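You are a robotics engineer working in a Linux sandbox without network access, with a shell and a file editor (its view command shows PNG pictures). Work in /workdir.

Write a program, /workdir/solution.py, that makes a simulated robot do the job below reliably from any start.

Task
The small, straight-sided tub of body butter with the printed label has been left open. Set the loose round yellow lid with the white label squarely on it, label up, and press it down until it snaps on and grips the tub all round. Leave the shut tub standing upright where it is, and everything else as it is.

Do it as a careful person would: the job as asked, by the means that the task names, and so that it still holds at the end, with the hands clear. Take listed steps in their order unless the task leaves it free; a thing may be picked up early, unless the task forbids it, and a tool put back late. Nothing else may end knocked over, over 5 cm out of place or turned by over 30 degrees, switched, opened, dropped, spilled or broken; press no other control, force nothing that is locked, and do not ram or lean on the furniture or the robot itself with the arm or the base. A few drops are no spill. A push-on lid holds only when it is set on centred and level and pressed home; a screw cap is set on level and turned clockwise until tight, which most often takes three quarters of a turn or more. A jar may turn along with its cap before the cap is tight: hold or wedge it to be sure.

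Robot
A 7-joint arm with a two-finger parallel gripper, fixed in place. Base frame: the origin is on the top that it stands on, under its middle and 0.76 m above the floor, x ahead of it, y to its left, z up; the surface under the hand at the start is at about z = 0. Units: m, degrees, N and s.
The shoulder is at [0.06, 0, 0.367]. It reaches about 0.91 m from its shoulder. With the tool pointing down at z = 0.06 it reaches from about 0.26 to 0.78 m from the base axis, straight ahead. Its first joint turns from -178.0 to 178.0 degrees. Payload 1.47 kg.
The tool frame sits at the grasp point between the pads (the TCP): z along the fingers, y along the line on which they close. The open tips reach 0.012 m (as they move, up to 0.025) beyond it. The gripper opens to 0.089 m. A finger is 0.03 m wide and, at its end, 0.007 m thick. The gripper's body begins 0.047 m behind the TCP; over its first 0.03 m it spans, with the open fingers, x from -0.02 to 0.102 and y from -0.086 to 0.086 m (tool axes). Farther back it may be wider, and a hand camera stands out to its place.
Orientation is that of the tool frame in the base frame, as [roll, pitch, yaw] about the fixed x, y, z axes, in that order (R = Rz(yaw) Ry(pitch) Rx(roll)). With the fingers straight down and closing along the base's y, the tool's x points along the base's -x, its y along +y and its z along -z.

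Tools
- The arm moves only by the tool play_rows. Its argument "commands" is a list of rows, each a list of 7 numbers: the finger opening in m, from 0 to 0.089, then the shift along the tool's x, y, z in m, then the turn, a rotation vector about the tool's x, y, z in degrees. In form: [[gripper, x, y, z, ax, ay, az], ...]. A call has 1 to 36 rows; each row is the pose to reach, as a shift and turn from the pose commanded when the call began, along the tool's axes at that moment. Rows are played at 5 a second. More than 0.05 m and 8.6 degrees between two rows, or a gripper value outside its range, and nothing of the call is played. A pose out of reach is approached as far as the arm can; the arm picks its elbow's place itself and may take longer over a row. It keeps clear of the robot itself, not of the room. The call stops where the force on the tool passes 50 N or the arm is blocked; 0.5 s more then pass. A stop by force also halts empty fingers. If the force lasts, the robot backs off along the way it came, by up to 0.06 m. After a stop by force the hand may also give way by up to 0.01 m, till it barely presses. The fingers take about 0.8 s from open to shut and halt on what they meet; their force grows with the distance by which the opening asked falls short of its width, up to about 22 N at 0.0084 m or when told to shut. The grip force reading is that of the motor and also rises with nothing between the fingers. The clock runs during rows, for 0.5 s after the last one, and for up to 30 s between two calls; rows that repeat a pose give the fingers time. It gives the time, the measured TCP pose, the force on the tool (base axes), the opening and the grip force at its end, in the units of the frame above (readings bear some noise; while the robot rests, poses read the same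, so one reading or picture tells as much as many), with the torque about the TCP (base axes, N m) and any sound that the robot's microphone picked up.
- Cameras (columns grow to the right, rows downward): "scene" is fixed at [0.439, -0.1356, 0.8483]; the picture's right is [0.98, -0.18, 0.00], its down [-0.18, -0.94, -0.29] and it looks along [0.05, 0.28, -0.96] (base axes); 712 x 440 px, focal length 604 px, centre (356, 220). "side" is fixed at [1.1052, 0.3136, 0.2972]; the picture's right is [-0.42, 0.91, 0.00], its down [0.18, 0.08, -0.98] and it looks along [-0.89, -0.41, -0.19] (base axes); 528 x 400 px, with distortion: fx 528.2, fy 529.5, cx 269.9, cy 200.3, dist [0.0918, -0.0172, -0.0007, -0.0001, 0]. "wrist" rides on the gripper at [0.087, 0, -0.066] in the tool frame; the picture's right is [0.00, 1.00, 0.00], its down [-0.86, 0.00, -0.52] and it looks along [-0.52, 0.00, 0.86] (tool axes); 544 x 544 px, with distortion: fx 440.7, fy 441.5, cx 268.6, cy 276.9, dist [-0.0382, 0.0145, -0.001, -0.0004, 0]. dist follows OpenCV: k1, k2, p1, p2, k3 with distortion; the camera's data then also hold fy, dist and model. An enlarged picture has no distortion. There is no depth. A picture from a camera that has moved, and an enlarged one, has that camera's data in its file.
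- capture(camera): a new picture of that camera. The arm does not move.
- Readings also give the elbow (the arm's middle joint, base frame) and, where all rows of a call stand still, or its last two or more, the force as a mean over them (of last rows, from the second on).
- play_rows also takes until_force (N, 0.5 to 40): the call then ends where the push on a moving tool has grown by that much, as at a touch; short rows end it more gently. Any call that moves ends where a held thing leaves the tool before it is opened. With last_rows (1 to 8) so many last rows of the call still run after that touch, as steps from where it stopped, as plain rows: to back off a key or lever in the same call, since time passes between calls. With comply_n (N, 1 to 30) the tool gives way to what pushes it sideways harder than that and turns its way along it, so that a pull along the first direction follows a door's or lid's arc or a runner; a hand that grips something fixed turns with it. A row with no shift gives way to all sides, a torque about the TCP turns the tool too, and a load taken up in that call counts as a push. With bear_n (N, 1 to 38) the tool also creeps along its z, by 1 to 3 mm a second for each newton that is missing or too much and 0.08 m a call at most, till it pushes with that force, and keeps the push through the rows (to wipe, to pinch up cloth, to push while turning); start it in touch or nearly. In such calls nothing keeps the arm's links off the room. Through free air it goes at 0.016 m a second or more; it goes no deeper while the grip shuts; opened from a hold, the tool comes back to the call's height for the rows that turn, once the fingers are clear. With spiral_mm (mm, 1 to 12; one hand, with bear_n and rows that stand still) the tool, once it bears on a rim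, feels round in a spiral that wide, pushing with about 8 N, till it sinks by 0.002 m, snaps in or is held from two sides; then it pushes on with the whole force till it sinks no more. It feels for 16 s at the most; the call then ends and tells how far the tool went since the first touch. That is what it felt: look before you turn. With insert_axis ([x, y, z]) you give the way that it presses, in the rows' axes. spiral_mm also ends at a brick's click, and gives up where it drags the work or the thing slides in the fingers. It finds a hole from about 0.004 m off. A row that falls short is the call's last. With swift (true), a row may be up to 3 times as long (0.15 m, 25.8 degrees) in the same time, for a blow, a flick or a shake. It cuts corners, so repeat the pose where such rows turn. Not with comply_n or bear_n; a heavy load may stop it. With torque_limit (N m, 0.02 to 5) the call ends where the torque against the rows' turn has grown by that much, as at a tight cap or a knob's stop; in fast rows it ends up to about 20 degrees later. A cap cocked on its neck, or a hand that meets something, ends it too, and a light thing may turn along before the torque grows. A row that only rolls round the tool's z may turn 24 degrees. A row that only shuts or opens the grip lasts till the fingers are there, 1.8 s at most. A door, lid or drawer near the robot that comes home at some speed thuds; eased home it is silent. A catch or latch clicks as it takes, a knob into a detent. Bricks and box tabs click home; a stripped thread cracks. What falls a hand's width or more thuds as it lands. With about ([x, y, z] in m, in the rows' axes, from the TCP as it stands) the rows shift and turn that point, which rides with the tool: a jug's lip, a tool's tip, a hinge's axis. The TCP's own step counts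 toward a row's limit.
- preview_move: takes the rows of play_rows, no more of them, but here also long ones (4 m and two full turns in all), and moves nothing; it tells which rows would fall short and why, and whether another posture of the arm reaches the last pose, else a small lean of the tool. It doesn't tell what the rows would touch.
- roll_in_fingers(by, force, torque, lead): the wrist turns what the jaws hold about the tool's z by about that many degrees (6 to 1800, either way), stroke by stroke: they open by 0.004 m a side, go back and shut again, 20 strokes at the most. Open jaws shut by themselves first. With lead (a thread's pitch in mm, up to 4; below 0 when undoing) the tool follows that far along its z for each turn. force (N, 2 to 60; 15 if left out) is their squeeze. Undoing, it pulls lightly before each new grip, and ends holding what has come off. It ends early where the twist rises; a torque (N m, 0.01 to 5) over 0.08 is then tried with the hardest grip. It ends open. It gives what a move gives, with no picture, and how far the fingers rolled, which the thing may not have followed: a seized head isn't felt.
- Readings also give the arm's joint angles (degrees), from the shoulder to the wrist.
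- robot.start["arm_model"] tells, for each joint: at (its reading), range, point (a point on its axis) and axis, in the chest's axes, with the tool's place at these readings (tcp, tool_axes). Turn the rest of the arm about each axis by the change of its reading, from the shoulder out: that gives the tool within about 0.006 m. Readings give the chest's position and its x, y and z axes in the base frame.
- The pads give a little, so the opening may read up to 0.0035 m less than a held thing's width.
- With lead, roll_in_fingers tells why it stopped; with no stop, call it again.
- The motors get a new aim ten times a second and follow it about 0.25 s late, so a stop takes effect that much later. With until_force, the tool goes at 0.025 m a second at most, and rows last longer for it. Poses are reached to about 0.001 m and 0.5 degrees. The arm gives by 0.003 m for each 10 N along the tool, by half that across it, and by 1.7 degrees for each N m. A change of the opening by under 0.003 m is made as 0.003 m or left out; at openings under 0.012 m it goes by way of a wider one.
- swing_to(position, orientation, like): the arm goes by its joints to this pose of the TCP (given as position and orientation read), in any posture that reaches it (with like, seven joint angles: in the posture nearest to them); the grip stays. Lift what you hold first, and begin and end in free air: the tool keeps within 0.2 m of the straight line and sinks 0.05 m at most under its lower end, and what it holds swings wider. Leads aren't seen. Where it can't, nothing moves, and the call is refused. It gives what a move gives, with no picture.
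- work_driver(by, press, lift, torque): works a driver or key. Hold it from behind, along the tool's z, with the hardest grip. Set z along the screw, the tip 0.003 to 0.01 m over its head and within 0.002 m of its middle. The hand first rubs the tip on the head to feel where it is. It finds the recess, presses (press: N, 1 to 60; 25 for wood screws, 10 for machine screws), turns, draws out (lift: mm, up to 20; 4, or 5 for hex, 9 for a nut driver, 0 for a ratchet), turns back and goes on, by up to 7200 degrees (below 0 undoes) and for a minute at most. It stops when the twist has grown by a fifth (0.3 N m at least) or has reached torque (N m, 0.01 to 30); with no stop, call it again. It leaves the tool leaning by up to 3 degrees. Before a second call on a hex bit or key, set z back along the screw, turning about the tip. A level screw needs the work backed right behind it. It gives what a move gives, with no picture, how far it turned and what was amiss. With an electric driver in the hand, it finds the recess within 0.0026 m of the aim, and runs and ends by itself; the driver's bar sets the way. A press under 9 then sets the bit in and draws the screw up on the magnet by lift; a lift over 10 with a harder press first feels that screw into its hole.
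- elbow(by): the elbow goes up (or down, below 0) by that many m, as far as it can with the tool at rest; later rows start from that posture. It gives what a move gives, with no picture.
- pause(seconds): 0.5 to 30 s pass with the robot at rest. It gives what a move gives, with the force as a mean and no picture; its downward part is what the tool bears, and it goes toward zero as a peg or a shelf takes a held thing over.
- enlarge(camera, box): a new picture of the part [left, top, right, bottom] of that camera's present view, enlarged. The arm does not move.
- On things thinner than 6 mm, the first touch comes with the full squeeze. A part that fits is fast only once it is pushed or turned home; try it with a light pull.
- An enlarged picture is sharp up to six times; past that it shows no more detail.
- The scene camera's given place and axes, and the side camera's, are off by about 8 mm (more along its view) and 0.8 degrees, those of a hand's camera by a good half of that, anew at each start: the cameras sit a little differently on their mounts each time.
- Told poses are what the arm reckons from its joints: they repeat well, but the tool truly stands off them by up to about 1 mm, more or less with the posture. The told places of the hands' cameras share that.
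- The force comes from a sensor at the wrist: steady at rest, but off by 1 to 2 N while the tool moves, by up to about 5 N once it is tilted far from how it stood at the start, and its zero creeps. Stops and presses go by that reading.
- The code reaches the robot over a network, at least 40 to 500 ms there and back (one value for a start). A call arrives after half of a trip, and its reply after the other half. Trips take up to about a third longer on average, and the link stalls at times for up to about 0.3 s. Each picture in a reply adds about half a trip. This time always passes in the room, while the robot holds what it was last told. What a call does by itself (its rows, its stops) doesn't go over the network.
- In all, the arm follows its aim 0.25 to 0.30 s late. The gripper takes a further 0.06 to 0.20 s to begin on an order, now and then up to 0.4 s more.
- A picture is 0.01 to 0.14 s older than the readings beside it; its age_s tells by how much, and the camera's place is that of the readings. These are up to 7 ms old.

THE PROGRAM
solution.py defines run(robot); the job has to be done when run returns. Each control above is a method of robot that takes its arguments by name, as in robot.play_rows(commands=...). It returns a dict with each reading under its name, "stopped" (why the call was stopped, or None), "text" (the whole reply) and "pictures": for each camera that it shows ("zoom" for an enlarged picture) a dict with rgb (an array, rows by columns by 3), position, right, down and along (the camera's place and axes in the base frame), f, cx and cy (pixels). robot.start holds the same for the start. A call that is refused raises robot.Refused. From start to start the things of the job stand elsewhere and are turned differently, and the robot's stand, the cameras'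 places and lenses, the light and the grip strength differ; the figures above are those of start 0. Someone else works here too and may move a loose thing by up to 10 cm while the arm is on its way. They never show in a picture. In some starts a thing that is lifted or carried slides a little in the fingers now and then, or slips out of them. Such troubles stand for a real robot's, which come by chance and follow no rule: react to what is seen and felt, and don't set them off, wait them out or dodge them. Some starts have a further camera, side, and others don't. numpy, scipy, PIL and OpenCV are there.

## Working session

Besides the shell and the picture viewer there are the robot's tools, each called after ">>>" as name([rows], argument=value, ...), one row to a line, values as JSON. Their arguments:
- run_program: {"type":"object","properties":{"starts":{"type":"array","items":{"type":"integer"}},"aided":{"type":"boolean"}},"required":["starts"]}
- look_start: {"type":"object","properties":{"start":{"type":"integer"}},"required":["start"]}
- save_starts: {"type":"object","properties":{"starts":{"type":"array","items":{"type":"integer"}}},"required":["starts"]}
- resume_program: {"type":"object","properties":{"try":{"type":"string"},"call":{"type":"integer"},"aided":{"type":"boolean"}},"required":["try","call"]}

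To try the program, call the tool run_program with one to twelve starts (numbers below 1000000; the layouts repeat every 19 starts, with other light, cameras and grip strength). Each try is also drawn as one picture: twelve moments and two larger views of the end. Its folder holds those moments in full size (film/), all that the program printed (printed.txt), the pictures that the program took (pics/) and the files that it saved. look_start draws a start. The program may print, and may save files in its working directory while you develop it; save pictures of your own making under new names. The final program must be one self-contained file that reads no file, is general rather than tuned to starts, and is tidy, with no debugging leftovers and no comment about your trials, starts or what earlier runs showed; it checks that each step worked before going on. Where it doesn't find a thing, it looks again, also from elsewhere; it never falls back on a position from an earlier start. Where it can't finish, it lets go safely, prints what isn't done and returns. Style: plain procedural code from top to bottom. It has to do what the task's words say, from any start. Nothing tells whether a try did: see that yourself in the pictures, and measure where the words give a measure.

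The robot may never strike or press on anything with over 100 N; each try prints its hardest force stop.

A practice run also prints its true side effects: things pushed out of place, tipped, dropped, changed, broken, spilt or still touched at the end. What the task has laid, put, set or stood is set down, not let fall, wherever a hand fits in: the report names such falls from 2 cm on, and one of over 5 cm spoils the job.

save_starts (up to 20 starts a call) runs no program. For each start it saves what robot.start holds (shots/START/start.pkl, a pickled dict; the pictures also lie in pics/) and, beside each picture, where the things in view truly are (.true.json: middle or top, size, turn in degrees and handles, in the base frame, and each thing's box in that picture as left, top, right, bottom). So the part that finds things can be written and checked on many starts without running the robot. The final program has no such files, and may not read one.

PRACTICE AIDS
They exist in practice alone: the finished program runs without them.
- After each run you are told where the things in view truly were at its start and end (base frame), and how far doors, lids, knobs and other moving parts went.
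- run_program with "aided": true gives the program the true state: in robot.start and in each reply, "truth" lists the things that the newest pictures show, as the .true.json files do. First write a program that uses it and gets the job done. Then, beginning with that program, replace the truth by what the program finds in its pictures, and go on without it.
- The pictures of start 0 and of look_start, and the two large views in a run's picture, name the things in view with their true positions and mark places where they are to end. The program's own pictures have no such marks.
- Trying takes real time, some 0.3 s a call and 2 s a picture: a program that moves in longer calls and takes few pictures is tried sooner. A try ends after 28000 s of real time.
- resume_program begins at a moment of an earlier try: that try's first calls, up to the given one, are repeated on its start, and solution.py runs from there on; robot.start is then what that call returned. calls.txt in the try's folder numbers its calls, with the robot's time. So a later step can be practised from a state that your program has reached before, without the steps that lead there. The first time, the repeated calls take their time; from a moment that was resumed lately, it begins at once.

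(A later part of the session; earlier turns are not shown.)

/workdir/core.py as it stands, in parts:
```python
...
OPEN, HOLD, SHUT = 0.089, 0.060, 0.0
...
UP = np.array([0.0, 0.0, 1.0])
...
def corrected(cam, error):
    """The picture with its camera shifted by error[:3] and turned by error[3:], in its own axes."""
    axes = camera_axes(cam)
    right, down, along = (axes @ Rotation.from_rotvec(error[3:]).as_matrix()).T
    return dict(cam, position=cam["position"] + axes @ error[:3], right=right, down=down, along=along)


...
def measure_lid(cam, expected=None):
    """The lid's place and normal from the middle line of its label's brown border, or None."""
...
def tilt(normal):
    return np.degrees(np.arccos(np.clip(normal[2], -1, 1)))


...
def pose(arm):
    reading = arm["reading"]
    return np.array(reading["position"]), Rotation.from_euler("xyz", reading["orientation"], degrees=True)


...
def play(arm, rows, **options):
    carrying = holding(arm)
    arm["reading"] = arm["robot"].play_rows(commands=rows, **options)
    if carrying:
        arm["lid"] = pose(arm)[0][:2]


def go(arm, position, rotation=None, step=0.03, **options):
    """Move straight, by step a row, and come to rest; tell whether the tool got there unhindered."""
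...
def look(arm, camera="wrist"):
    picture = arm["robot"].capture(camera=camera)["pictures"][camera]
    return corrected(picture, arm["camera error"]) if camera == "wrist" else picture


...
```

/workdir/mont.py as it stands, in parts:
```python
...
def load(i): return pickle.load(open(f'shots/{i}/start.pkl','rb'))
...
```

```bash
cd /workdir && for d in runs/013_* runs/014_*; do echo -n "${d#runs/} "; grep -B2 -A4 "press_lid>sink_to" $d/trace.txt | head -7 | grep "measure_lid\|sink_to" | sed -e 's/.*measure_lid \[\([^]]*\)\].*/\1/' -e 's/.*sink_to>go {[^}]*} [0-9.]* \[[^]]*\] \[[^]]*\] \(\[[^]]*\]\) 0.0 \(snap\)\? *\(stopped in row [0-9]*\)\?.*/| \1 \2 \3 |/' | tr '\n' ' '; echo; done; grep "= calibrate" runs/014_start23/trace.txt
cat > exp2.py <<'E'

def run(robot):
    arm = {"robot": robot, "reading": robot.start, "grip": SHUT, "camera error": np.array(CAL)/1000, "lid": None, "tub": None}
    lid = (np.array([0.426,0.1262,0.0446]), UP)
    for k in range(22):
        d = 0.002 if k == 0 else 0.0005 if k < 16 else 0.001
        play(arm, [[0,0,0,d,0,0,0]]*3)
        r = arm['reading']; p = robot.capture(camera='wrist')
        lid = measure_lid(corrected(p['pictures']['wrist'], arm['camera error']), lid)
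        print(k, r['position'][2], r['force'], 'lid z %.2f tilt %.2f' % (lid[0][2]*1000, tilt(lid[1])), r.get('heard',''), p.get('heard',''))
    go(arm, pose(arm)[0]+0.03*UP, step=0.008)
    print(measure_lid(look(arm), lid))
E
CAL=$(grep "= calibrate" runs/014_start23/trace.txt | sed -e 's/.*\[ *//' -e 's/ *\]//' -e 's/  */,/g'); (cat core.py; echo "CAL=[$CAL]"; cat exp2.py) > solution.py
```

```text
013_start10 449.84  83.16  44.56 | [-0.7, -0.4, 2.2] snap stopped in row 28 | 450.43  83.14  43.26 
013_start11 381.54 110.36  44.81 | [-0.6, -0.5, 2.5] snap stopped in row 23 | 381.5  110.55  43.45 
013_start12 636.45 327.57  44.85 | [-3.8, -1.8, 16.0] snap  | 
013_start13 493.82 260.75  44.74 | [1.2, -0.1, 1.9] snap stopped in row 32 | 495.2  261.64  43.57 
013_start14 553.61 333.43  44.84 | [-4.5, -3.0, 16.9] snap  | 
013_start15 393.13  42.12  44.58 | [-0.7, 0.3, 2.4] snap stopped in row 30 | 393.65  41.77  43.66 
013_start16 671.61 146.26  44.61 | [-3.7, -1.2, 14.6] snap  | 
013_start9 306.09  69.6   44.63 | [-0.8, -0.5, 4.2] snap stopped in row 16 | 306.31  69.66  43.64 
014_start16 671.49 146.1   44.74 | [-1.0, -0.7, 2.3] snap stopped in row 25 | 675.06 146.77  43.5  
014_start17 307.2   95.07  44.73 | [-1.0, -1.0, 4.1] snap stopped in row 11 | 307.7   95.64  43.59 
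014_start18 306.53 103.84  44.39 | [-1.0, 0.2, 4.0] snap stopped in row 10 | 307.69 103.6   43.46 
014_start19 630.3  113.48  44.88 | [-1.3, -0.2, 2.5] snap stopped in row 23 | 633.12 113.51  43.4  
014_start20 611.09  68.65  44.6  | [-0.6, -0.1, 1.6] snap stopped in row 22 | 614.5   69.13  43.4  
014_start21 610.04  76.9   44.71 | [-0.5, -0.5, 1.6] snap stopped in row 21 | 611.9   77.39  43.44 
014_start22 467.18 275.61  44.8  | [0.5, 0.9, 1.2] snap stopped in row 19 | 468.06 276.66  43.86 
014_start23 425.97 126.18  44.57 | [-0.7, -0.4, 2.4] snap stopped in row 16 | 427.14 126.36  44.54 
014_start24 567.32 154.35  44.88 | [0.9, 0.2, 1.4] snap stopped in row 21 | 568.78 155.55  43.4  
014_start25 588.37 261.55  44.55 | [-1.0, -0.4, 3.0] snap stopped in row 24 | 590.33 263.02  43.44 
014_start26 287.32  73.88  44.42 | [-0.9, -0.2, 3.9] snap stopped in row 13 | 287.53  74.06  43.35 
014_start27 406.3  194.06  44.85 | [0.9, 0.6, 0.8] snap stopped in row 20 | 407.83 194.48  43.57 
       = calibrate [-2.4  2.7  5.5  4.3 -4.2 -2.2]
```

>>> resume_program(try="014_start23", call=42)

```text
start 23: the program ran to its end; ended at 106 s after 46 calls; force stops 0; side effects: none; picture: runs/015_start23/film.png
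truly, at the start (base frame, m): body butter middle [0.428, 0.126, 0.025], turned 68.0 degrees; lid middle [0.55, 0.02, 0.005], turned 0.0 degrees
truly, at the end (base frame, m): body butter middle [0.427, 0.126, 0.025], turned 68.0 degrees; lid middle [0.427, 0.126, 0.048], turned 9.0 degrees; highlighter middle [0.3, 0.256, 0.008], turned 172.0 degrees; highlighter middle [0.274, 0.25, 0.008], turned 177.0 degrees; highlighter middle [0.248, 0.244, 0.008], turned -178.0 degrees; yellow highlighter cap middle [0.307, 0.301, 0.007], turned 172.0 degrees; pink highlighter cap middle [0.277, 0.296, 0.007], turned 177.0 degrees; green highlighter cap middle [0.247, 0.29, 0.007], turned -178.0 degrees; white earphone case lid middle [0.325, 0.4, 0.021], turned to -0.0 degrees (shut 0.0, open 115.0); white earphone case middle [0.325, 0.4, 0.007], turned 25.0 degrees; sponge middle [0.13, 0.17, 0.013]; yellow duck figure middle [0.317, 0.488, 0.028], turned 30.0 degrees; panda figure middle [0.413, 0.539, 0.039], turned 0.0 degrees; lilac pill case lid middle [0.322, 0.548, 0.062], turned to -0.0 degrees (shut 0.0, open 115.0); pink keepsake box lid middle [0.327, 0.548, 0.038], turned to -0.0 degrees (shut 0.0, open 115.0); lilac pill case middle [0.322, 0.548, 0.049], turned 6.0 degrees
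truly, parts that move: white earphone case lid turns from 0 (shut) to 115 (open) degrees: -0 at the start, -0 to -0 on the way, -0 at the end; lilac pill case lid turns from 0 (shut) to 115 (open) degrees: -0 at the start, -0 to -0 on the way, -0 at the end; pink keepsake box lid turns from 0 (shut) to 115 (open) degrees: -0 at the start, -0 to -0 on the way, -0 at the end
0 0.0809 [-0.1, -0.1, 0.0] lid z 44.47 tilt 0.04  
1 0.0809 [0.0, -0.2, 0.0] lid z 44.48 tilt 0.07  
2 0.0797 [0.0, -0.2, 0.1] lid z 44.71 tilt 0.04  
3 0.0797 [-0.1, -0.2, 0.2] lid z 44.74 tilt 0.06  
4 0.0789 [-0.2, -0.1, 1.3] lid z 44.50 tilt 0.05  
5 0.0788 [-0.5, -0.3, 2.7] lid z 44.47 tilt 0.06  
6 0.0788 [-0.3, -0.2, 2.7] lid z 44.45 tilt 0.03  
7 0.0787 [-1.1, -0.5, 5.2] lid z 44.41 tilt 0.06  
8 0.0788 [-0.7, -0.5, 4.9] lid z 44.38 tilt 0.07  
9 0.0788 [-0.5, -0.4, 4.8] lid z 44.46 tilt 0.05  
10 0.0787 [-1.9, -1.0, 7.8] lid z 44.29 tilt 0.08  
11 0.0787 [-1.7, -1.0, 7.7] lid z 44.29 tilt 0.05  
12 0.0786 [-1.3, -1.0, 9.5] lid z 44.31 tilt 0.08  
13 0.0786 [-1.2, -1.0, 9.3] lid z 44.33 tilt 0.10  
14 0.0785 [-1.8, -1.3, 11.8] lid z 44.24 tilt 0.11  
15 0.0785 [-1.8, -1.3, 11.8] lid z 44.40 tilt 0.07  
16 0.0776 [-2.7, -1.9, 13.0] lid z 43.39 tilt 0.07 snap 
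17 0.0776 [-3.1, -1.9, 15.0] lid z 43.37 tilt 0.08  
18 0.0775 [-3.9, -2.2, 17.5] lid z 43.34 tilt 0.05  
19 0.0775 [-4.6, -2.4, 20.2] lid z 43.42 tilt 0.10  
20 0.0774 [-5.6, -2.9, 22.8] lid z 43.48 tilt 0.10  
21 0.0774 [-6.5, -3.1, 25.4] lid z 43.43 tilt 0.11  
(array([0.42757539, 0.1266247 , 0.04336876]), array([-7.70795004e-04,  5.42601984e-04,  9.99999556e-01]))
```

```bash
cd /workdir && cat > exp2.py <<'E'

def run(robot):
    arm = {"robot": robot, "reading": robot.start, "grip": SHUT, "camera error": np.array(CAL)/1000, "lid": None, "tub": None}
    lid = (np.array([0.426,0.1262,0.0446]), UP)
    def show(tag):
        r = arm['reading']; p = robot.capture(camera='wrist')
        l = measure_lid(corrected(p['pictures']['wrist'], arm['camera error']), lid)
        print(tag, r['position'], r['force'], 'lid z %.2f tilt %.2f' % (l[0][2]*1000, tilt(l[1])), r.get('heard',''), p.get('heard',''))
    arm['reading'] = robot.pause(seconds=0.5)
    show('start')
    for k in range(8):
        play(arm, [[0,0,0,0.002,0,0,0]]*3); show(k)
        if arm['reading']['force'][2] > 36: break
    go(arm, pose(arm)[0]+0.03*UP, step=0.008)
    show('end')
E
CAL=$(grep "= calibrate" runs/014_start23/trace.txt | sed -e 's/.*\[ *//' -e 's/ *\]//' -e 's/  */,/g'); (cat core.py; echo "CAL=[$CAL]"; cat exp2.py) > solution.py; python3 - <<'E'
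import pickle
L=pickle.load(open('/workdir/runs/014_start23/log.pkl','rb'))
print(L[42][3]['text'])
L=pickle.load(open('/workdir/runs/014_start22/log.pkl','rb'))
print(L[42][3]['text'][-500:])
E
```

```text
time: 73.5
position: [0.4267, 0.1269, 0.0792]
orientation: [179.8, -0.1, 16.4]
force: [-0.7, -0.4, 2.4]
ft_torque: [0.02, 0.04, 0.01]
opening: 0.0
grasp_force: 17.7
joint angles: [12.0, 17.6, 6.0, 145.5, -6.8, 17.0, 7.8]
elbow: [0.1939, 0.034, 0.6309]
joints allow a turn about the tool's z of: [220.0, -220.0]
chest position: [0.0001, -0.0, 0.3672]
chest axes: [[1.0, 0.0, 0.0], [0.0, 1.0, 0.0], [0.0, 0.0, 1.0]]
heard: snap
stopped in row 16: the force on the tool changed by as much as was asked; the commanded pose now lies on the row's line, as far along as the tool got

force: [0.5, 0.9, 1.2]
ft_torque: [-0.02, -0.03, 0.01]
opening: 0.0
grasp_force: 21.7
joint angles: [-2.9, 37.4, 36.1, 120.6, -39.5, 34.0, 31.1]
elbow: [0.2729, 0.02, 0.5739]
joints allow a turn about the tool's z of: [210.0, -220.0]
chest position: [-0.0002, -0.0, 0.3669]
chest axes: [[1.0, 0.0, 0.0], [0.0, 1.0, 0.0], [0.0, 0.0, 1.0]]
heard: snap
stopped in row 19: the force on the tool changed by as much as was asked; the commanded pose now lies on the row's line, as far along as the tool got
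```

>>> resume_program(try="014_start23", call=43)

```text
start 23: the program crashed; ended at 84 s after 14 calls; force stops 0; side effects: body butter/cap is still touched; picture: runs/016_start23/film.png
truly, at the start (base frame, m): body butter middle [0.428, 0.126, 0.025], turned 68.0 degrees; lid middle [0.55, 0.02, 0.005], turned 0.0 degrees
truly, at the end (base frame, m): body butter middle [0.429, 0.126, 0.025], turned 68.0 degrees; lid middle [0.429, 0.127, 0.049], turned 8.0 degrees; highlighter middle [0.3, 0.256, 0.008], turned 172.0 degrees; highlighter middle [0.274, 0.25, 0.008], turned 177.0 degrees; highlighter middle [0.248, 0.244, 0.008], turned -178.0 degrees; yellow highlighter cap middle [0.307, 0.301, 0.007], turned 172.0 degrees; pink highlighter cap middle [0.277, 0.296, 0.007], turned 177.0 degrees; green highlighter cap middle [0.247, 0.29, 0.007], turned -178.0 degrees; white earphone case lid middle [0.325, 0.4, 0.021], turned to -0.0 degrees (shut 0.0, open 115.0); white earphone case middle [0.325, 0.4, 0.007], turned 25.0 degrees; sponge middle [0.13, 0.17, 0.013]; yellow duck figure middle [0.317, 0.488, 0.028], turned 30.0 degrees; panda figure middle [0.413, 0.539, 0.039], turned 0.0 degrees; lilac pill case lid middle [0.322, 0.548, 0.062], turned to -0.0 degrees (shut 0.0, open 115.0); pink keepsake box lid middle [0.327, 0.548, 0.038], turned to -0.0 degrees (shut 0.0, open 115.0); lilac pill case middle [0.322, 0.548, 0.049], turned 6.0 degrees
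truly, parts that move: white earphone case lid turns from 0 (shut) to 115 (open) degrees: -0 at the start, -0 to -0 on the way, -0 at the end; lilac pill case lid turns from 0 (shut) to 115 (open) degrees: -0 at the start, -0 to -0 on the way, -0 at the end; pink keepsake box lid turns from 0 (shut) to 115 (open) degrees: -0 at the start, -0 to -0 on the way, -0 at the end
start [0.4256, 0.1267, 0.079] [0.1, -0.3, 0.3] lid z 44.46 tilt 0.05  
0 [0.4256, 0.1267, 0.0788] [-1.5, -0.8, 5.1] lid z 44.46 tilt 0.10  
1 [0.4261, 0.1268, 0.0787] [-3.0, -1.3, 10.2] lid z 44.44 tilt 0.07  
2 [0.4269, 0.127, 0.0787] [-4.2, -1.8, 15.2] lid z 44.45 tilt 0.12  
3 [0.4271, 0.1271, 0.0786] [-4.9, -2.4, 19.9] lid z 44.51 tilt 0.11  
4 [0.4274, 0.1273, 0.0785] [-6.5, -3.0, 25.1] lid z 44.42 tilt 0.14  
Traceback (most recent call last):
  File "solution.py", line 597, in run
    play(arm, [[0,0,0,0.002,0,0,0]]*3); show(k)
                                        ~~~~^^^
  File "solution.py", line 593, in show
    print(tag, r['position'], r['force'], 'lid z %.2f tilt %.2f' % (l[0][2]*1000, tilt(l[1])), r.get('heard',''), p.get('heard',''))
                                                                    ~^^^
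TypeError: 'NoneType' object is not subscriptable
```

```bash
cd /workdir && wc core.py && cat -n core.py | sed -n 1,330p
```

```text
  584  3093 24904 core.py
     1	"""Set the yellow lid on the open tub of body butter and press it home.
     2	
     3	Each round begins with a look at the lid. If it is not seated on the tub, it is picked up and set
     4	on; if it is, it is pressed in its middle and then tried with a light pull.
     5	"""
     6	import cv2
     7	import numpy as np
     8	from scipy.ndimage import gaussian_filter1d
     9	from scipy.optimize import least_squares
    10	from scipy.spatial.transform import Rotation
    11	
    12	# The things (m). A lid's place is the middle of its underside, the tub's the middle of its rim.
    13	LID_RADIUS, LID_HEIGHT = 0.036, 0.010
    14	LABEL_HEIGHT = 0.0076
    15	LABEL_BAND = (0.0222, 0.0255)       # inner and outer radius of the label's brown border
    16	TUB_HEIGHT, MOUTH_RADIUS = 0.049, 0.0305
    17	SEAT_HEIGHT = 0.0448                # the lid's underside when it lies loose on the tub
    18	
    19	# The hand (m): openings, and how far the fingertips reach beyond the TCP with them.
    20	OPEN, HOLD, SHUT = 0.089, 0.060, 0.0
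    21	TIP_OPEN, TIP_HOLD, TIP_SHUT = 0.012, 0.018, 0.025
    22	
    23	CARRY_HEIGHT, LOOK_HEIGHT, SEARCH_HEIGHT = 0.105, 0.17, 0.28
    24	LOOKOUTS = [(0.45, -35), (0.42, 50), (0.68, 20), (0.68, -10), (0.45, 10)]   # radius, bearing
    25	UP = np.array([0.0, 0.0, 1.0])
    26	CELL = 0.002
    27	ANGLES = np.linspace(0, 2 * np.pi, 240, endpoint=False)
    28	
    29	
    30	# ---------------------------------------------------------------- cameras
    31	
    32	def project(cam, points):
    33	    """Pixels of points in the base frame; nan for those far outside the view."""
    34	    d = np.asarray(points, float) - cam["position"]
    35	    depth = d @ cam["along"]
    36	    depth = np.where(depth > 0.01, depth, np.nan)
    37	    x, y = d @ cam["right"] / depth, d @ cam["down"] / depth
    38	    k1, k2, p1, p2, k3 = cam.get("dist", np.zeros(5))
    39	    r2 = x * x + y * y
    40	    r2 = np.where(r2 < 1.5, r2, np.nan)
    41	    k = 1 + r2 * (k1 + r2 * (k2 + r2 * k3))
    42	    u = x * k + 2 * p1 * x * y + p2 * (r2 + 2 * x * x)
    43	    v = y * k + 2 * p2 * x * y + p1 * (r2 + 2 * y * y)
    44	    return np.stack([cam["cx"] + cam["f"] * u, cam["cy"] + cam.get("fy", cam["f"]) * v], -1)
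    45	
    46	
    47	def rays(cam, pixels):
    48	    """Directions in the base frame in which the camera sees these pixels."""
    49	    matrix = np.array([[cam["f"], 0, cam["cx"]], [0, cam.get("fy", cam["f"]), cam["cy"]], [0, 0, 1]])
    50	    dist = np.asarray(cam.get("dist", np.zeros(5)), float)
    51	    xy = cv2.undistortPoints(np.asarray(pixels, float).reshape(-1, 1, 2), matrix, dist).reshape(-1, 2)
    52	    return xy[:, :1] * cam["right"] + xy[:, 1:] * cam["down"] + cam["along"]
    53	
    54	
    55	def sample(image, pixels):
    56	    """The image's values at a two-dimensional array of pixels; nan outside the image."""
    57	    p = np.nan_to_num(pixels, nan=-99.0).astype(np.float32)
    58	    return cv2.remap(image, p[..., 0], p[..., 1], cv2.INTER_LINEAR,
    59	                     borderMode=cv2.BORDER_CONSTANT, borderValue=(np.nan,) * 3)
    60	
    61	
    62	def camera_axes(cam):
    63	    return np.stack([cam["right"], cam["down"], cam["along"]], 1)
    64	
    65	
    66	def corrected(cam, error):
    67	    """The picture with its camera shifted by error[:3] and turned by error[3:], in its own axes."""
    68	    axes = camera_axes(cam)
    69	    right, down, along = (axes @ Rotation.from_rotvec(error[3:]).as_matrix()).T
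    70	    return dict(cam, position=cam["position"] + axes @ error[:3], right=right, down=down, along=along)
    71	
    72	
    73	def colours(cam):
    74	    return cv2.GaussianBlur(cam["rgb"].astype(np.float32), (0, 0), 0.8)
    75	
    76	
    77	def yellowness(rgb):
    78	    return np.log((rgb[..., 0] + rgb[..., 1]) / 2 + 4) - np.log(rgb[..., 2] + 4)
    79	
    80	
    81	def redness(rgb):
    82	    return np.log(rgb[..., 0] + 4) - np.log(rgb[..., 1] + 4)
    83	
    84	
    85	# ---------------------------------------------------------------- spotting the things from afar
    86	
    87	def top_view(cam, z):
    88	    """A grid on the level plane z, cut to what the camera sees, and the colours on it."""
    89	    x, y = np.meshgrid(np.arange(-0.1, 0.95, CELL), np.arange(-0.8, 0.8, CELL), indexing="ij")
    90	    grid = np.stack([x, y, np.full_like(x, z)], -1)
    91	    rgb = sample(colours(cam), project(cam, grid))
    92	    seen = np.isfinite(rgb[..., 0])
    93	    part = np.ix_(seen.any(1), seen.any(0)) if seen.any() else np.s_[:, :]
    94	    return grid[part], rgb[part]
    95	
    96	
    97	def ring_means(values, inner, outer, sectors=1):
    98	    """For each cell of a top view, the mean over each sector of a ring around it."""
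    99	    n = int(outer / CELL) + 1
   100	    a, b = np.mgrid[-n:n + 1, -n:n + 1] * CELL
   101	    ring = (np.hypot(a, b) >= inner) & (np.hypot(a, b) <= outer)
   102	    sector = np.floor(np.arctan2(a, b) / (2 * np.pi) % 1 * sectors)
   103	    seen = np.isfinite(values).astype(np.float32)
   104	    values = np.nan_to_num(values).astype(np.float32)
   105	    means = []
   106	    for k in range(sectors):
   107	        kernel = (ring & (sector == k)).astype(np.float32)
   108	        kernel /= kernel.sum()
   109	        share = cv2.filter2D(seen, -1, kernel, borderType=cv2.BORDER_CONSTANT)
   110	        total = cv2.filter2D(values, -1, kernel, borderType=cv2.BORDER_CONSTANT)
   111	        means.append(np.where(share > 0.6, total / np.maximum(share, 0.6), np.nan))
   112	    return np.array(means)
   113	
   114	
   115	def peaks(grid, score, least):
   116	    """The places (x, y) of the two best scores above least, the best first."""
   117	    score = np.nan_to_num(score, nan=-9.0)
   118	    score[np.hypot(grid[..., 0], grid[..., 1]) > 0.85] = -9
   119	    places = []
   120	    while len(places) < 2 and score.max() > least:
   121	        best = grid[np.unravel_index(score.argmax(), score.shape)]
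   122	        places.append(best[:2])
   123	        score[np.linalg.norm(grid - best, axis=-1) < 0.05] = -9
   124	    return places
   125	
   126	
   127	def spot_lid(cam):
   128	    """Places of yellow rings as large as the lid, with no yellow within or around them."""
   129	    grid, rgb = top_view(cam, LID_HEIGHT)
   130	    yellow = np.clip((yellowness(rgb) - 0.4) / 0.35, 0, 1) * (np.abs(redness(rgb) - 0.2) < 0.3)
   131	    ring = np.sort(np.nan_to_num(ring_means(yellow, 0.028, 0.034, 8)), 0)[1:4].mean(0)
   132	    return peaks(grid, ring - ring_means(yellow, 0, 0.018)[0] - ring_means(yellow, 0.042, 0.05)[0], 0.25)
   133	
   134	
   135	def spot_tub(cam):
   136	    """Places of even, cream-coloured discs as large as the tub's mouth."""
   137	    grid, rgb = top_view(cam, TUB_HEIGHT - 0.008)
   138	    yellow, red = yellowness(rgb), redness(rgb)
   139	    quarters = ring_means(yellow, 0, 0.022, 4)
   140	    around = np.sort(ring_means(yellow, 0.034, 0.044, 8), 0)
   141	    mean = ring_means(yellow, 0, 0.022)[0]
   142	    spread = np.sqrt(np.maximum(ring_means(yellow ** 2, 0, 0.022)[0] - mean ** 2, 0))
   143	    tint = ring_means(red, 0, 0.022)[0] - ring_means(red, 0.034, 0.044)[0]
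   144	    score = quarters.min(0) - around[5] - (around[5] - around[1]) - spread - np.abs(tint - 0.03)
   145	    return peaks(grid, np.where(mean - around[3] < 0.5, score, np.nan), 0.04)
   146	
   147	
   148	# ---------------------------------------------------------------- measuring them from close by
   149	
   150	def spokes(normal):
   151	    """Unit vectors all round a circle with this normal."""
   152	    first = np.cross([0, 1, 0], normal)
   153	    first /= np.linalg.norm(first)
   154	    return np.outer(np.cos(ANGLES), first) + np.outer(np.sin(ANGLES), np.cross(normal, first))
   155	
   156	
   157	def edge_pixels(cam, image, centre, normal, radius, reach):
   158	    """On each spoke of a circle, the pixel within reach where the image brightens outward; or nan."""
   159	    radii = radius + np.arange(-reach - 0.0008, reach + 0.00085, 0.0001)
   160	    pixels = project(cam, centre + spokes(normal)[:, None] * radii[:, None])
   161	    slope = gaussian_filter1d(sample(image, pixels), 2.5, axis=1, order=1, radius=8)
   162	    slope, pixels = np.nan_to_num(slope[:, 8:-8], nan=-9.0), pixels[:, 8:-8]
   163	    n, k = np.arange(len(slope)), slope[:, 1:-1].argmax(1) + 1
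   164	    before, peak, after = slope[n, k - 1], slope[n, k], slope[n, k + 1]
   165	    shift = 0.5 * (before - after) / np.minimum(before - 2 * peak + after, -1e-9)
   166	    points = pixels[n, k] + shift[:, None] * (pixels[n, k + 1] - pixels[n, k - 1]) / 2
   167	    good = (peak > np.maximum(before, after)) & (np.minimum(before, after) > 0)
   168	    good &= peak > 0.2 * np.percentile(peak, 90)
   169	    return np.where(good[:, None], points, np.nan)
   170	
   171	
   172	def off_circle(cam, directions, centre, normal, radius):
   173	    """By how many mm rays miss a circle, in its plane."""
   174	    reach = (centre - cam["position"]) @ normal / (directions @ normal)
   175	    points = cam["position"] + directions * reach[:, None]
   176	    return (np.linalg.norm(points - centre, axis=1) - radius) * 1000
   177	
   178	
   179	def fit_circle(cam, directions, radius, centre, normal, tolerance):
   180	    """The centre and normal of the circle that the rays meet, and how many do so.
   181	
   182	    A circle looks nearly the same in two mirrored poses; the fit starts from the more level one.
   183	    """
   184	    def unpack(x):
   185	        return x[:3], np.r_[x[3:], 1] / np.linalg.norm(np.r_[x[3:], 1])
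   186	
   187	    sight = (cam["position"] - centre) / np.linalg.norm(cam["position"] - centre)
   188	    normal = max(normal, 2 * (normal @ sight) * sight - normal, key=lambda n: n[2])
   189	    fit = least_squares(lambda x: off_circle(cam, directions, *unpack(x), radius),
   190	                        np.r_[centre, normal[:2] / normal[2]], loss="cauchy", f_scale=tolerance,
   191	                        x_scale=[0.001] * 3 + [0.02] * 2, max_nfev=60)
   192	    return *unpack(fit.x), np.sum(np.abs(fit.fun) < 2 * tolerance)
   193	
   194	
   195	def label_outlines(cam):
   196	    """Rough centres and normals of the round holes in the picture's yellow areas."""
   197	    rgb = colours(cam)
   198	    yellow = ((yellowness(rgb) > 0.62) & (np.abs(redness(rgb) - 0.18) < 0.25)).astype(np.uint8)
   199	    yellow = cv2.morphologyEx(yellow, cv2.MORPH_CLOSE, np.ones((3, 3)))
   200	    contours, links = cv2.findContours(yellow, cv2.RETR_CCOMP, cv2.CHAIN_APPROX_NONE)
   201	    outlines = []
   202	    for k, contour in enumerate(contours):
   203	        if links[0, k, 3] < 0 or cv2.contourArea(contour) < 1500:
   204	            continue
   205	        directions = rays(cam, contour[::3, 0])
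   206	        flat = directions[:, :2] / -directions[:, 2:]
   207	        a, b, c = np.linalg.lstsq(np.c_[2 * flat, np.ones(len(flat))], (flat ** 2).sum(1), rcond=None)[0]
   208	        centre = cam["position"] + np.array([a, b, -1]) * LABEL_BAND[1] / np.sqrt(c + a * a + b * b)
   209	        outlines.append(fit_circle(cam, directions, LABEL_BAND[1], centre, UP, 0.5)[:2])
   210	    return outlines
   211	
   212	
   213	def measure_lid(cam, expected=None):
   214	    """The lid's place and normal from the middle line of its label's brown border, or None."""
   215	    starts = label_outlines(cam)
   216	    if expected is not None:
   217	        starts.append((expected[0] + LABEL_HEIGHT * expected[1], expected[1]))
   218	    green = np.ascontiguousarray(colours(cam)[..., 1])
   219	    for centre, normal in starts:
   220	        for reach in (0.003, 0.002, 0.001):
   221	            line = (edge_pixels(cam, -green, centre, normal, LABEL_BAND[0], reach)
   222	                    + edge_pixels(cam, green, centre, normal, LABEL_BAND[1], reach)) / 2
   223	            line, hits = line[np.isfinite(line[:, 0])], 0
   224	            if len(line) < len(ANGLES) / 4:
   225	                break
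   226	            centre, normal, hits = fit_circle(cam, rays(cam, line), np.mean(LABEL_BAND), centre, normal, 0.2)
   227	        if hits > len(ANGLES) / 2:
   228	            return centre - LABEL_HEIGHT * normal, normal
   229	    return None
   230	
   231	
   232	def measure_tub(cam, near):
   233	    """The middle of the tub's rim, if it is in the picture within 2 cm of near (x, y); or None."""
   234	    rgb = colours(cam)
   235	    hidden = cv2.dilate((yellowness(rgb) > 0.62).astype(np.uint8), np.ones((7, 7))) > 0
   236	    blue = np.where(hidden, np.nan, rgb[..., 2])
   237	    shifts = np.mgrid[-20:21, -20:21, 0:1].reshape(3, -1).T * 0.001
   238	    centres = np.r_[near[:2], TUB_HEIGHT] + shifts
   239	    inside, outside = (sample(blue, project(cam, centres[:, None] + spokes(UP)[::2] * (MOUTH_RADIUS + d)))
   240	                       for d in (-0.001, 0.001))
   241	    contrast = np.nan_to_num(np.log((outside + 10) / (inside + 10)))
   242	    centre = centres[np.clip(contrast, -0.1, 0.4).sum(1).argmax()]
   243	    for reach in (0.002, 0.0012):
   244	        edge = edge_pixels(cam, blue, centre, UP, MOUTH_RADIUS, reach)
   245	        edge = edge[np.isfinite(edge[:, 0])]
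   246	        if len(edge) < len(ANGLES) / 4:
   247	            return None
   248	        edge = rays(cam, edge)
   249	        fit = least_squares(lambda xy: off_circle(cam, edge, np.r_[xy, TUB_HEIGHT], UP, MOUTH_RADIUS),
   250	                            centre[:2], loss="cauchy", f_scale=0.2, x_scale=0.001)
   251	        centre = np.r_[fit.x, TUB_HEIGHT]
   252	    return centre if np.sum(np.abs(fit.fun) < 0.4) >= max(len(ANGLES) / 4, 0.6 * len(edge)) else None
   253	
   254	
   255	def tilt(normal):
   256	    return np.degrees(np.arccos(np.clip(normal[2], -1, 1)))
   257	
   258	
   259	def seated(lid):
   260	    return abs(lid[0][2] - SEAT_HEIGHT) < 0.0028 and tilt(lid[1]) < 2.5
   261	
   262	
   263	# ---------------------------------------------------------------- moving the arm
   264	
   265	def pose(arm):
   266	    reading = arm["reading"]
   267	    return np.array(reading["position"]), Rotation.from_euler("xyz", reading["orientation"], degrees=True)
   268	
   269	
   270	def bearing(place):
   271	    return np.degrees(np.arctan2(place[1], place[0]))
   272	
   273	
   274	def heading(yaw):
   275	    return np.array([np.cos(np.radians(yaw)), np.sin(np.radians(yaw))])
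   276	
   277	
   278	def pointing_down(yaw):
   279	    """The tool's orientation with the fingers down and the camera on the side of heading(yaw)."""
   280	    return Rotation.from_euler("xyz", [180, 0, yaw], degrees=True)
   281	
   282	
   283	def present_yaw(arm):
   284	    """The tool's yaw, counted in the turn that the last joint is in."""
   285	    reading = arm["reading"]
   286	    about = bearing(reading["position"]) - reading["joint angles"][6]
   287	    return about + (reading["orientation"][2] - about + 180) % 360 - 180
   288	
   289	
   290	def play(arm, rows, **options):
   291	    carrying = holding(arm)
   292	    arm["reading"] = arm["robot"].play_rows(commands=rows, **options)
   293	    if carrying:
   294	        arm["lid"] = pose(arm)[0][:2]
   295	
   296	
   297	def go(arm, position, rotation=None, step=0.03, **options):
   298	    """Move straight, by step a row, and come to rest; tell whether the tool got there unhindered."""
   299	    here, turned = pose(arm)
   300	    shift = turned.inv().apply(position - here)
   301	    turn = np.zeros(3) if rotation is None else (turned.inv() * rotation).as_rotvec(degrees=True)
   302	    count = int(np.clip(np.ceil(max(np.linalg.norm(shift) / step, np.linalg.norm(turn) / 8)), 1, 34))
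   303	    rows = [[arm["grip"], *(np.r_[shift, turn] * k / count).tolist()] for k in range(1, count + 1)]
   304	    play(arm, rows + rows[-1:] * 2, **options)
   305	    return not arm["reading"]["stopped"] and np.linalg.norm(pose(arm)[0] - position) < 0.005
   306	
   307	
   308	def rise_to(arm, z):
   309	    here = pose(arm)[0]
   310	    if here[2] < z - 0.003:
   311	        go(arm, np.r_[here[:2], z], step=0.015)
   312	
   313	
   314	def sink_to(arm, z, step, force):
   315	    """Go straight down, but only till the push has grown by force."""
   316	    go(arm, np.r_[pose(arm)[0][:2], z], step=step, until_force=force)
   317	
   318	
   319	def travel(arm, xy, z, yaw):
   320	    """Go round the robot's column to a place, fingers down; tell whether the tool got there."""
   321	    rise_to(arm, min(z, CARRY_HEIGHT))
   322	    here = pose(arm)[0]
   323	    start = np.array([np.hypot(*here[:2]), bearing(here), here[2], present_yaw(arm)])
   324	    change = np.array([np.hypot(*xy[:2]), bearing(xy), z, yaw]) - start
   325	    legs = int(np.ceil(max(abs(change[1]) / 35, abs(change[3]) / 100, 1)))
   326	    for leg in range(1, legs + 1):
   327	        radius, angle, height, turn = start + change * leg / legs
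   328	        arrived = go(arm, np.r_[radius * heading(angle), height], pointing_down(turn))
   329	    return arrived
   330	
```

```bash
cd /workdir && cat -n core.py | sed -n 331,800p
```

```text
   331	
   332	def set_grip(arm, opening):
   333	    if arm["grip"] != opening:
   334	        arm["grip"] = opening
   335	        play(arm, [[opening, 0, 0, 0, 0, 0, 0]] * 2)
   336	
   337	
   338	def holding(arm):
   339	    return arm["grip"] == HOLD and arm["reading"]["opening"] > HOLD + 0.003
   340	
   341	
   342	def upward_force(arm):
   343	    arm["reading"] = arm["robot"].pause(seconds=1.0)
   344	    return arm["reading"].get("mean force", arm["reading"]["force"])[2]
   345	
   346	
   347	def look(arm, camera="wrist"):
   348	    picture = arm["robot"].capture(camera=camera)["pictures"][camera]
   349	    return corrected(picture, arm["camera error"]) if camera == "wrist" else picture
   350	
   351	
   352	# ---------------------------------------------------------------- finding the things
   353	
   354	def likely_places(arm, name, spot):
   355	    """Where a thing was last seen, then whatever the cameras show of it from ever new lookouts."""
   356	    if arm[name] is not None:
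   357	        yield arm[name]
   358	    for lookout in ["here", "higher"] + LOOKOUTS:
   359	        if lookout == "higher":
   360	            rise_to(arm, SEARCH_HEIGHT)
   361	        elif lookout != "here":
   362	            travel(arm, lookout[0] * heading(lookout[1]), SEARCH_HEIGHT, lookout[1])
   363	        for picture in [look(arm), look(arm, "scene")]:
   364	            yield from spot(picture)
   365	
   366	
   367	def find_lid(arm):
   368	    """Bring the hand over the lid and return the lid's place and normal."""
   369	    for place in likely_places(arm, "lid", spot_lid):
   370	        travel(arm, place, LOOK_HEIGHT, bearing(place))
   371	        lid = measure_lid(look(arm))
   372	        if lid:
   373	            arm["lid"] = lid[0][:2]
   374	            return lid
   375	    raise RuntimeError("the lid is nowhere to be seen with its label up")
   376	
   377	
   378	def find_tub(arm):
   379	    """Bring the hand beside the open tub; return the middle of its rim, or None if the lid slips out."""
   380	    carrying = holding(arm)
   381	    for place in likely_places(arm, "tub", spot_tub):
   382	        for z in [CARRY_HEIGHT, LOOK_HEIGHT] if carrying else [LOOK_HEIGHT]:
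   383	            travel(arm, place - 0.045 * heading(bearing(place)), z, bearing(place))
   384	            if carrying and not holding(arm):
   385	                return None
   386	            picture = look(arm)
   387	            for near in spot_tub(picture) + [place]:
   388	                tub = measure_tub(picture, near)
   389	                if tub is not None:
   390	                    arm["tub"] = tub[:2]
   391	                    return tub
   392	    raise RuntimeError("the open tub is nowhere to be seen")
   393	
   394	
   395	def calibrate(arm):
   396	    """Work out how the hand's camera sits on its mount from views of the lid lying on the table."""
   397	    def misfit(x, views):
   398	        terms = [x[:3] / 0.008, x[3:6] / 0.01]
   399	        for cam, (place, normal) in views:
   400	            true = corrected(cam, x[:6])
   401	            turn = camera_axes(true) @ camera_axes(cam).T
   402	            terms.append((true["position"] + turn @ (place - cam["position"]) - [*x[6:], 0]) / 0.0003)
   403	            terms.append((turn @ normal)[:2] / 0.003)
   404	        return np.concatenate(terms)
   405	
   406	    for _ in range(4):
   407	        place = find_lid(arm)[0]
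   408	        views = []
   409	        for turn, z in [(45, 0.13), (-45, 0.13), (0, 0.15), (0, 0.085)]:
   410	            travel(arm, place, z, bearing(place) + turn)
   411	            picture = look(arm)
   412	            lid = measure_lid(picture)
   413	            if not lid or np.linalg.norm(lid[0] - place) > 0.03:
   414	                break
   415	            views.append((picture, lid))
   416	        else:
   417	            fit = least_squares(misfit, np.r_[np.zeros(6), place[:2]], x_scale=0.001, args=(views,))
   418	            if np.abs(fit.fun).max() < 5:
   419	                arm["camera error"], arm["free place"] = fit.x[:6], fit.x[6:]
   420	                return
   421	    raise RuntimeError("the views of the lid do not agree with each other")
   422	
   423	
   424	# ---------------------------------------------------------------- the steps of the job
   425	
   426	def grasp_yaws(arm, cam, lid):
   427	    """Yaws for taking the lid, those with the most room for fingers and camera first."""
   428	    place, normal = lid
   429	    along, across = np.meshgrid(np.linspace(-0.02, 0.02, 15), np.linspace(0.043, 0.064, 8))
   430	    along, across = np.vstack([along, along]), np.vstack([across, -across])
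   431	    yaws = bearing(place) + np.arange(-90, 91, 15)
   432	    image, patches = np.log(colours(cam) + 20), []
   433	    for yaw in yaws:
   434	        xy = place[:2] + along[..., None] * heading(yaw) + across[..., None] * heading(yaw + 90)
   435	        patches.append(sample(image, project(cam, np.dstack([xy, np.zeros_like(along)]))))
   436	    bare = np.nanmedian(np.reshape(patches, (-1, 3)), 0)
   437	    costs = []
   438	    for yaw, patch in zip(yaws, patches):
   439	        cost = np.mean(np.abs(patch - bare).max(-1) > 0.25) + abs(yaw - bearing(place)) / 2000
   440	        cost += 5 * abs(normal[:2] @ heading(yaw + 90))
   441	        if place[2] < TUB_HEIGHT - 0.015:
   442	            for part in (0.06 * heading(yaw + 90), 0.06 * heading(yaw - 90), 0.05 * heading(yaw)):
   443	                cost += 20 * max(0, 0.075 - np.linalg.norm(place[:2] + part - arm["tub"]))
   444	        costs.append(cost)
   445	    return yaws[np.argsort(costs)]
   446	
   447	
   448	def straddle_lid(arm, lid, yaw):
   449	    """Lower the open fingers on both sides of the lid; tell whether it is between them."""
   450	    if not travel(arm, lid[0], max(lid[0][2] + 0.05, 0.09), yaw):
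   451	        return False
   452	    seen = measure_lid(look(arm))
   453	    if not seen or np.linalg.norm(seen[0] - lid[0]) > 0.008:
   454	        return False
   455	    grasp = np.r_[seen[0][:2], max(seen[0][2], 0) + TIP_HOLD + 0.001]
   456	    for gap, step in [(0.015, 0.004), (0, 0.0015)]:
   457	        if not go(arm, grasp + gap * UP, pointing_down(yaw), step, until_force=4):
   458	            return False
   459	    seen = measure_lid(look(arm), seen)
   460	    return bool(seen) and np.linalg.norm(seen[0][:2] - pose(arm)[0][:2]) < 0.005
   461	
   462	
   463	def pick_lid(arm, lid):
   464	    """Take the lid by its edge and lift it."""
   465	    yaws = grasp_yaws(arm, look(arm), lid)
   466	    yaw = next((y for y in yaws if all(abs(y - bad) > 20 for bad in arm["bad yaws"])), yaws[0])
   467	    arm["bad yaws"].append(yaw)
   468	    if straddle_lid(arm, lid, yaw):
   469	        set_grip(arm, HOLD)
   470	    if holding(arm):
   471	        arm["bad yaws"].clear()
   472	        rise_to(arm, CARRY_HEIGHT)
   473	
   474	
   475	def put_lid_back(arm):
   476	    """Lay the held lid on the table where it first lay."""
   477	    travel(arm, arm["free place"], CARRY_HEIGHT, bearing(arm["free place"]))
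   478	    sink_to(arm, TIP_HOLD + 0.001, 0.003, 12)
   479	    set_grip(arm, OPEN)
   480	
   481	
   482	def aim_lid(arm, lid, place, normal):
   483	    """The tool's pose that brings the held lid to this place and normal."""
   484	    here, turned = pose(arm)
   485	    turn = Rotation.align_vectors([normal], [lid[1]])[0]
   486	    return place - turn.apply(lid[0] - here), turn * turned
   487	
   488	
   489	def set_lid_on(arm):
   490	    """Set the held lid on the tub, and let go of it if it is seated.
   491	
   492	    The lid fits more closely than the arm can aim. So its far edge is dipped beyond the rim and
   493	    drawn back against the tub, which centres the two, and only then is it lowered level.
   494	    """
   495	    tub = find_tub(arm)
   496	    if not holding(arm):
   497	        return
   498	    lid = measure_lid(look(arm))
   499	    if not lid or tilt(lid[1]) > 20:
   500	        put_lid_back(arm)
   501	        return
   502	    go(arm, *aim_lid(arm, lid, tub + 0.035 * UP, UP), step=0.015)
   503	    picture = look(arm)
   504	    lid, tub = measure_lid(picture), measure_tub(picture, tub)
   505	    if not holding(arm) or not lid or tub is None:
   506	        return
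   507	    ahead = np.r_[heading(present_yaw(arm)), 0]
   508	    dipped = UP + 0.11 * ahead
   509	    path = [(0.0025, 0.008, dipped, 0.004), (0.0025, 0.0005, dipped, 0.0006),
   510	            (-0.002, 0.0005, dipped, 0.0006), (-0.003, SEAT_HEIGHT - TUB_HEIGHT, UP, 0.0004)]
   511	    poses = [(*aim_lid(arm, lid, tub + out * ahead + up * UP, normal), step) for out, up, normal, step in path]
   512	    for position, rotation, step in poses:
   513	        go(arm, position, rotation, step, until_force=3)
   514	        if not holding(arm):
   515	            return
   516	    lid = measure_lid(look(arm))
   517	    if lid and seated(lid):
   518	        set_grip(arm, OPEN)
   519	
   520	
   521	def press_lid(arm, lid, force):
   522	    """Press the lid's middle with the shut fingertips; tell whether it was pressed."""
   523	    touch = lid[0] + (LID_HEIGHT + TIP_SHUT) * UP
   524	    set_grip(arm, SHUT)
   525	    go(arm, touch + 0.015 * UP, pointing_down(present_yaw(arm)), step=0.015)
   526	    go(arm, touch + 0.003 * UP, step=0.002, until_force=3)
   527	    seen = measure_lid(look(arm), lid)
   528	    centred = bool(seen) and seated(seen) and np.linalg.norm(seen[0][:2] - pose(arm)[0][:2]) < 0.003
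   529	    if centred:
   530	        sink_to(arm, touch[2] - 0.024, 0.0008, force)
   531	    go(arm, touch + 0.04 * UP, step=0.008)
   532	    set_grip(arm, OPEN)
   533	    return centred
   534	
   535	
   536	def lid_holds(arm):
   537	    """Pull lightly at the lid; tell whether the tub's weight comes with it."""
   538	    lid = measure_lid(look(arm))
   539	    if not lid or not seated(lid) or not straddle_lid(arm, lid, present_yaw(arm)):
   540	        return False
   541	    unloaded = upward_force(arm)
   542	    set_grip(arm, HOLD)
   543	    here = pose(arm)[0]
   544	    go(arm, here + 0.004 * UP, step=0.002)
   545	    weight = unloaded - upward_force(arm)
   546	    sink_to(arm, here[2] - 0.001, 0.0006, 4)
   547	    set_grip(arm, OPEN)
   548	    print(f"At a light pull the lid bears {weight:.1f} N.")
   549	    return weight > 0.9
   550	
   551	
   552	def shut_tub(arm):
   553	    calibrate(arm)
   554	    find_tub(arm)
   555	    force = 20
   556	    for _ in range(20):
   557	        if holding(arm):
   558	            set_lid_on(arm)
   559	            continue
   560	        set_grip(arm, OPEN)
   561	        lid = find_lid(arm)
   562	        if not seated(lid):
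   563	            pick_lid(arm, lid)
   564	        elif press_lid(arm, lid, force):
   565	            if lid_holds(arm) and seated(find_lid(arm)):
   566	                return
   567	            force = 30
   568	    raise RuntimeError("the lid would not go on and hold")
   569	
   570	
   571	def run(robot):
   572	    scene = robot.start["pictures"]["scene"]
   573	    arm = {"robot": robot, "reading": robot.start, "grip": OPEN, "camera error": np.zeros(6),
   574	           "lid": next(iter(spot_lid(scene)), None), "tub": next(iter(spot_tub(scene)), None),
   575	           "bad yaws": []}
   576	    try:
   577	        shut_tub(arm)
   578	        print("Done: the lid is snapped onto the tub.")
   579	    except (RuntimeError, robot.Refused) as trouble:
   580	        print(f"Not done: the tub is not shut, because {trouble}.")
   581	        if holding(arm):
   582	            put_lid_back(arm)
   583	        set_grip(arm, OPEN)
   584	        rise_to(arm, LOOK_HEIGHT)
```

```bash
cd /workdir && cat devtail.py && cat summ.py && cat core.py devtail.py > solution.py && python -c "import solution" && ls | head -50 && ls runs 2>/dev/null | tail -5
```

```text
# ---- development wrapper
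import pickle as _pk, types as _ty
_LOG=[]
_F=open('trace.txt','w')
def _p(*a): print(*a,file=_F,flush=True)
def _tr(r): return ' '.join('%s%s/%s'%(t['name'][0],t['centre'],t['tilt']) for t in r.get('truth',[]) if t['name']=='body butter' or (t['name']=='lid' and t['size'][0]>0.06))
def _wrap(robot):
    w=_ty.SimpleNamespace(start=robot.start,Refused=robot.Refused)
    def mk(name):
        def f(**kw):
            r=getattr(robot,name)(**kw)
            import inspect
            who='>'.join(s.function for s in inspect.stack()[1:6][::-1] if s.function not in('play','run','_run','shut_tub','<listcomp>','<genexpr>','g') and not s.function.startswith('_'))
            opts={k:v for k,v in kw.items() if k!='commands'}
            _LOG.append((name,who,opts,r))
            if name!='capture':
                _p('%3d'%len(_LOG),who,opts or '',*[r.get(k) for k in ('time','position','orientation','force','opening')],r.get('heard',''),(r.get('stopped') or '')[:70],_tr(r),' '.join(l for l in r['text'].split('\n') if 'short' in l))
            else: _p('%3d'%len(_LOG),who,kw['camera'],r.get('heard',''))
            return r
        return f
    for n in ('play_rows','capture','pause','preview_move','enlarge'): setattr(w,n,mk(n))
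    return w
def _trace(name):
    fn=globals()[name]
    def g(*a,**k):
        o=fn(*a,**k)
        s=o
        if name=='measure_lid' and o: s='%s tilt %s'%(np.round(o[0]*1000,2),np.round(np.degrees(o[1][:2]),2))
        if name=='measure_tub' and o is not None: s=np.round(o*1000,2)
        if name=='calibrate': s=np.round(a[0]['camera error']*1000,1); _LOG[-1][3]['cal']=a[0]['camera error']
        if name=='grasp_yaws': s=np.round(o[:4])
        _p('       =',name,s)
        return o
    globals()[name]=g
for _n in ('measure_lid','measure_tub','calibrate','spot_lid','spot_tub','grasp_yaws'): _trace(_n)
_run=run
def run(robot):
    try: _run(_wrap(robot))
    finally: _pk.dump(_LOG,open('log.pkl','wb'))
import pickle,sys,glob,numpy as np,os
def tt(r):
    t={x['name']:x for x in r.get('truth',[]) if x['name']=='body butter' or (x['name']=='lid' and x['size'][0]>0.06)}
    return t
for d in sorted(sum((glob.glob(f'runs/{a}*') for a in sys.argv[1:]),[]),key=lambda s:int(s.split('start')[1])):
    if not os.path.exists(d+'/log.pkl'): continue
    L=pickle.load(open(d+'/log.pkl','rb'))
    seq=[]
    for n,who,o,r in L:
        w=who.split('>')[0]
        for key in ('put_lid_back','likely_places'):
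            if key in who: w=key
        w={'calibrate':'C','find_tub':'T','find_lid':'L','pick_lid':'P','set_lid_on':'S','press_lid':'Pr','lid_holds':'H','likely_places':'search','put_lid_back':'BACK'}.get(w,'')
        if w and (not seq or seq[-1]!=w): seq.append(w)
        if r.get('heard'): seq.append('<%s>'%r['heard']); seq.append(w)
    ns=sum(1 for n,who,o,r in L if who=='set_lid_on>look')
    print(os.path.basename(d),len(L),' '.join(seq),'| S looks',ns)
core.py
core_v1.py
core_v2.py
devtail.py
exp1.py
exp2.py
exp_head.py
explore_tail.py
fit.py
geo.py
mont.py
pics
runs
shots
show.sh
solution.py
start0
summ.py
t1.py
t2.py
t3.py
t4.py
t5.py
t6.py
t7.py
t8.py
tile.py
tr.py
trace.txt
truth.py
vis.py
014_start25
014_start26
014_start27
015_start23
016_start23
```

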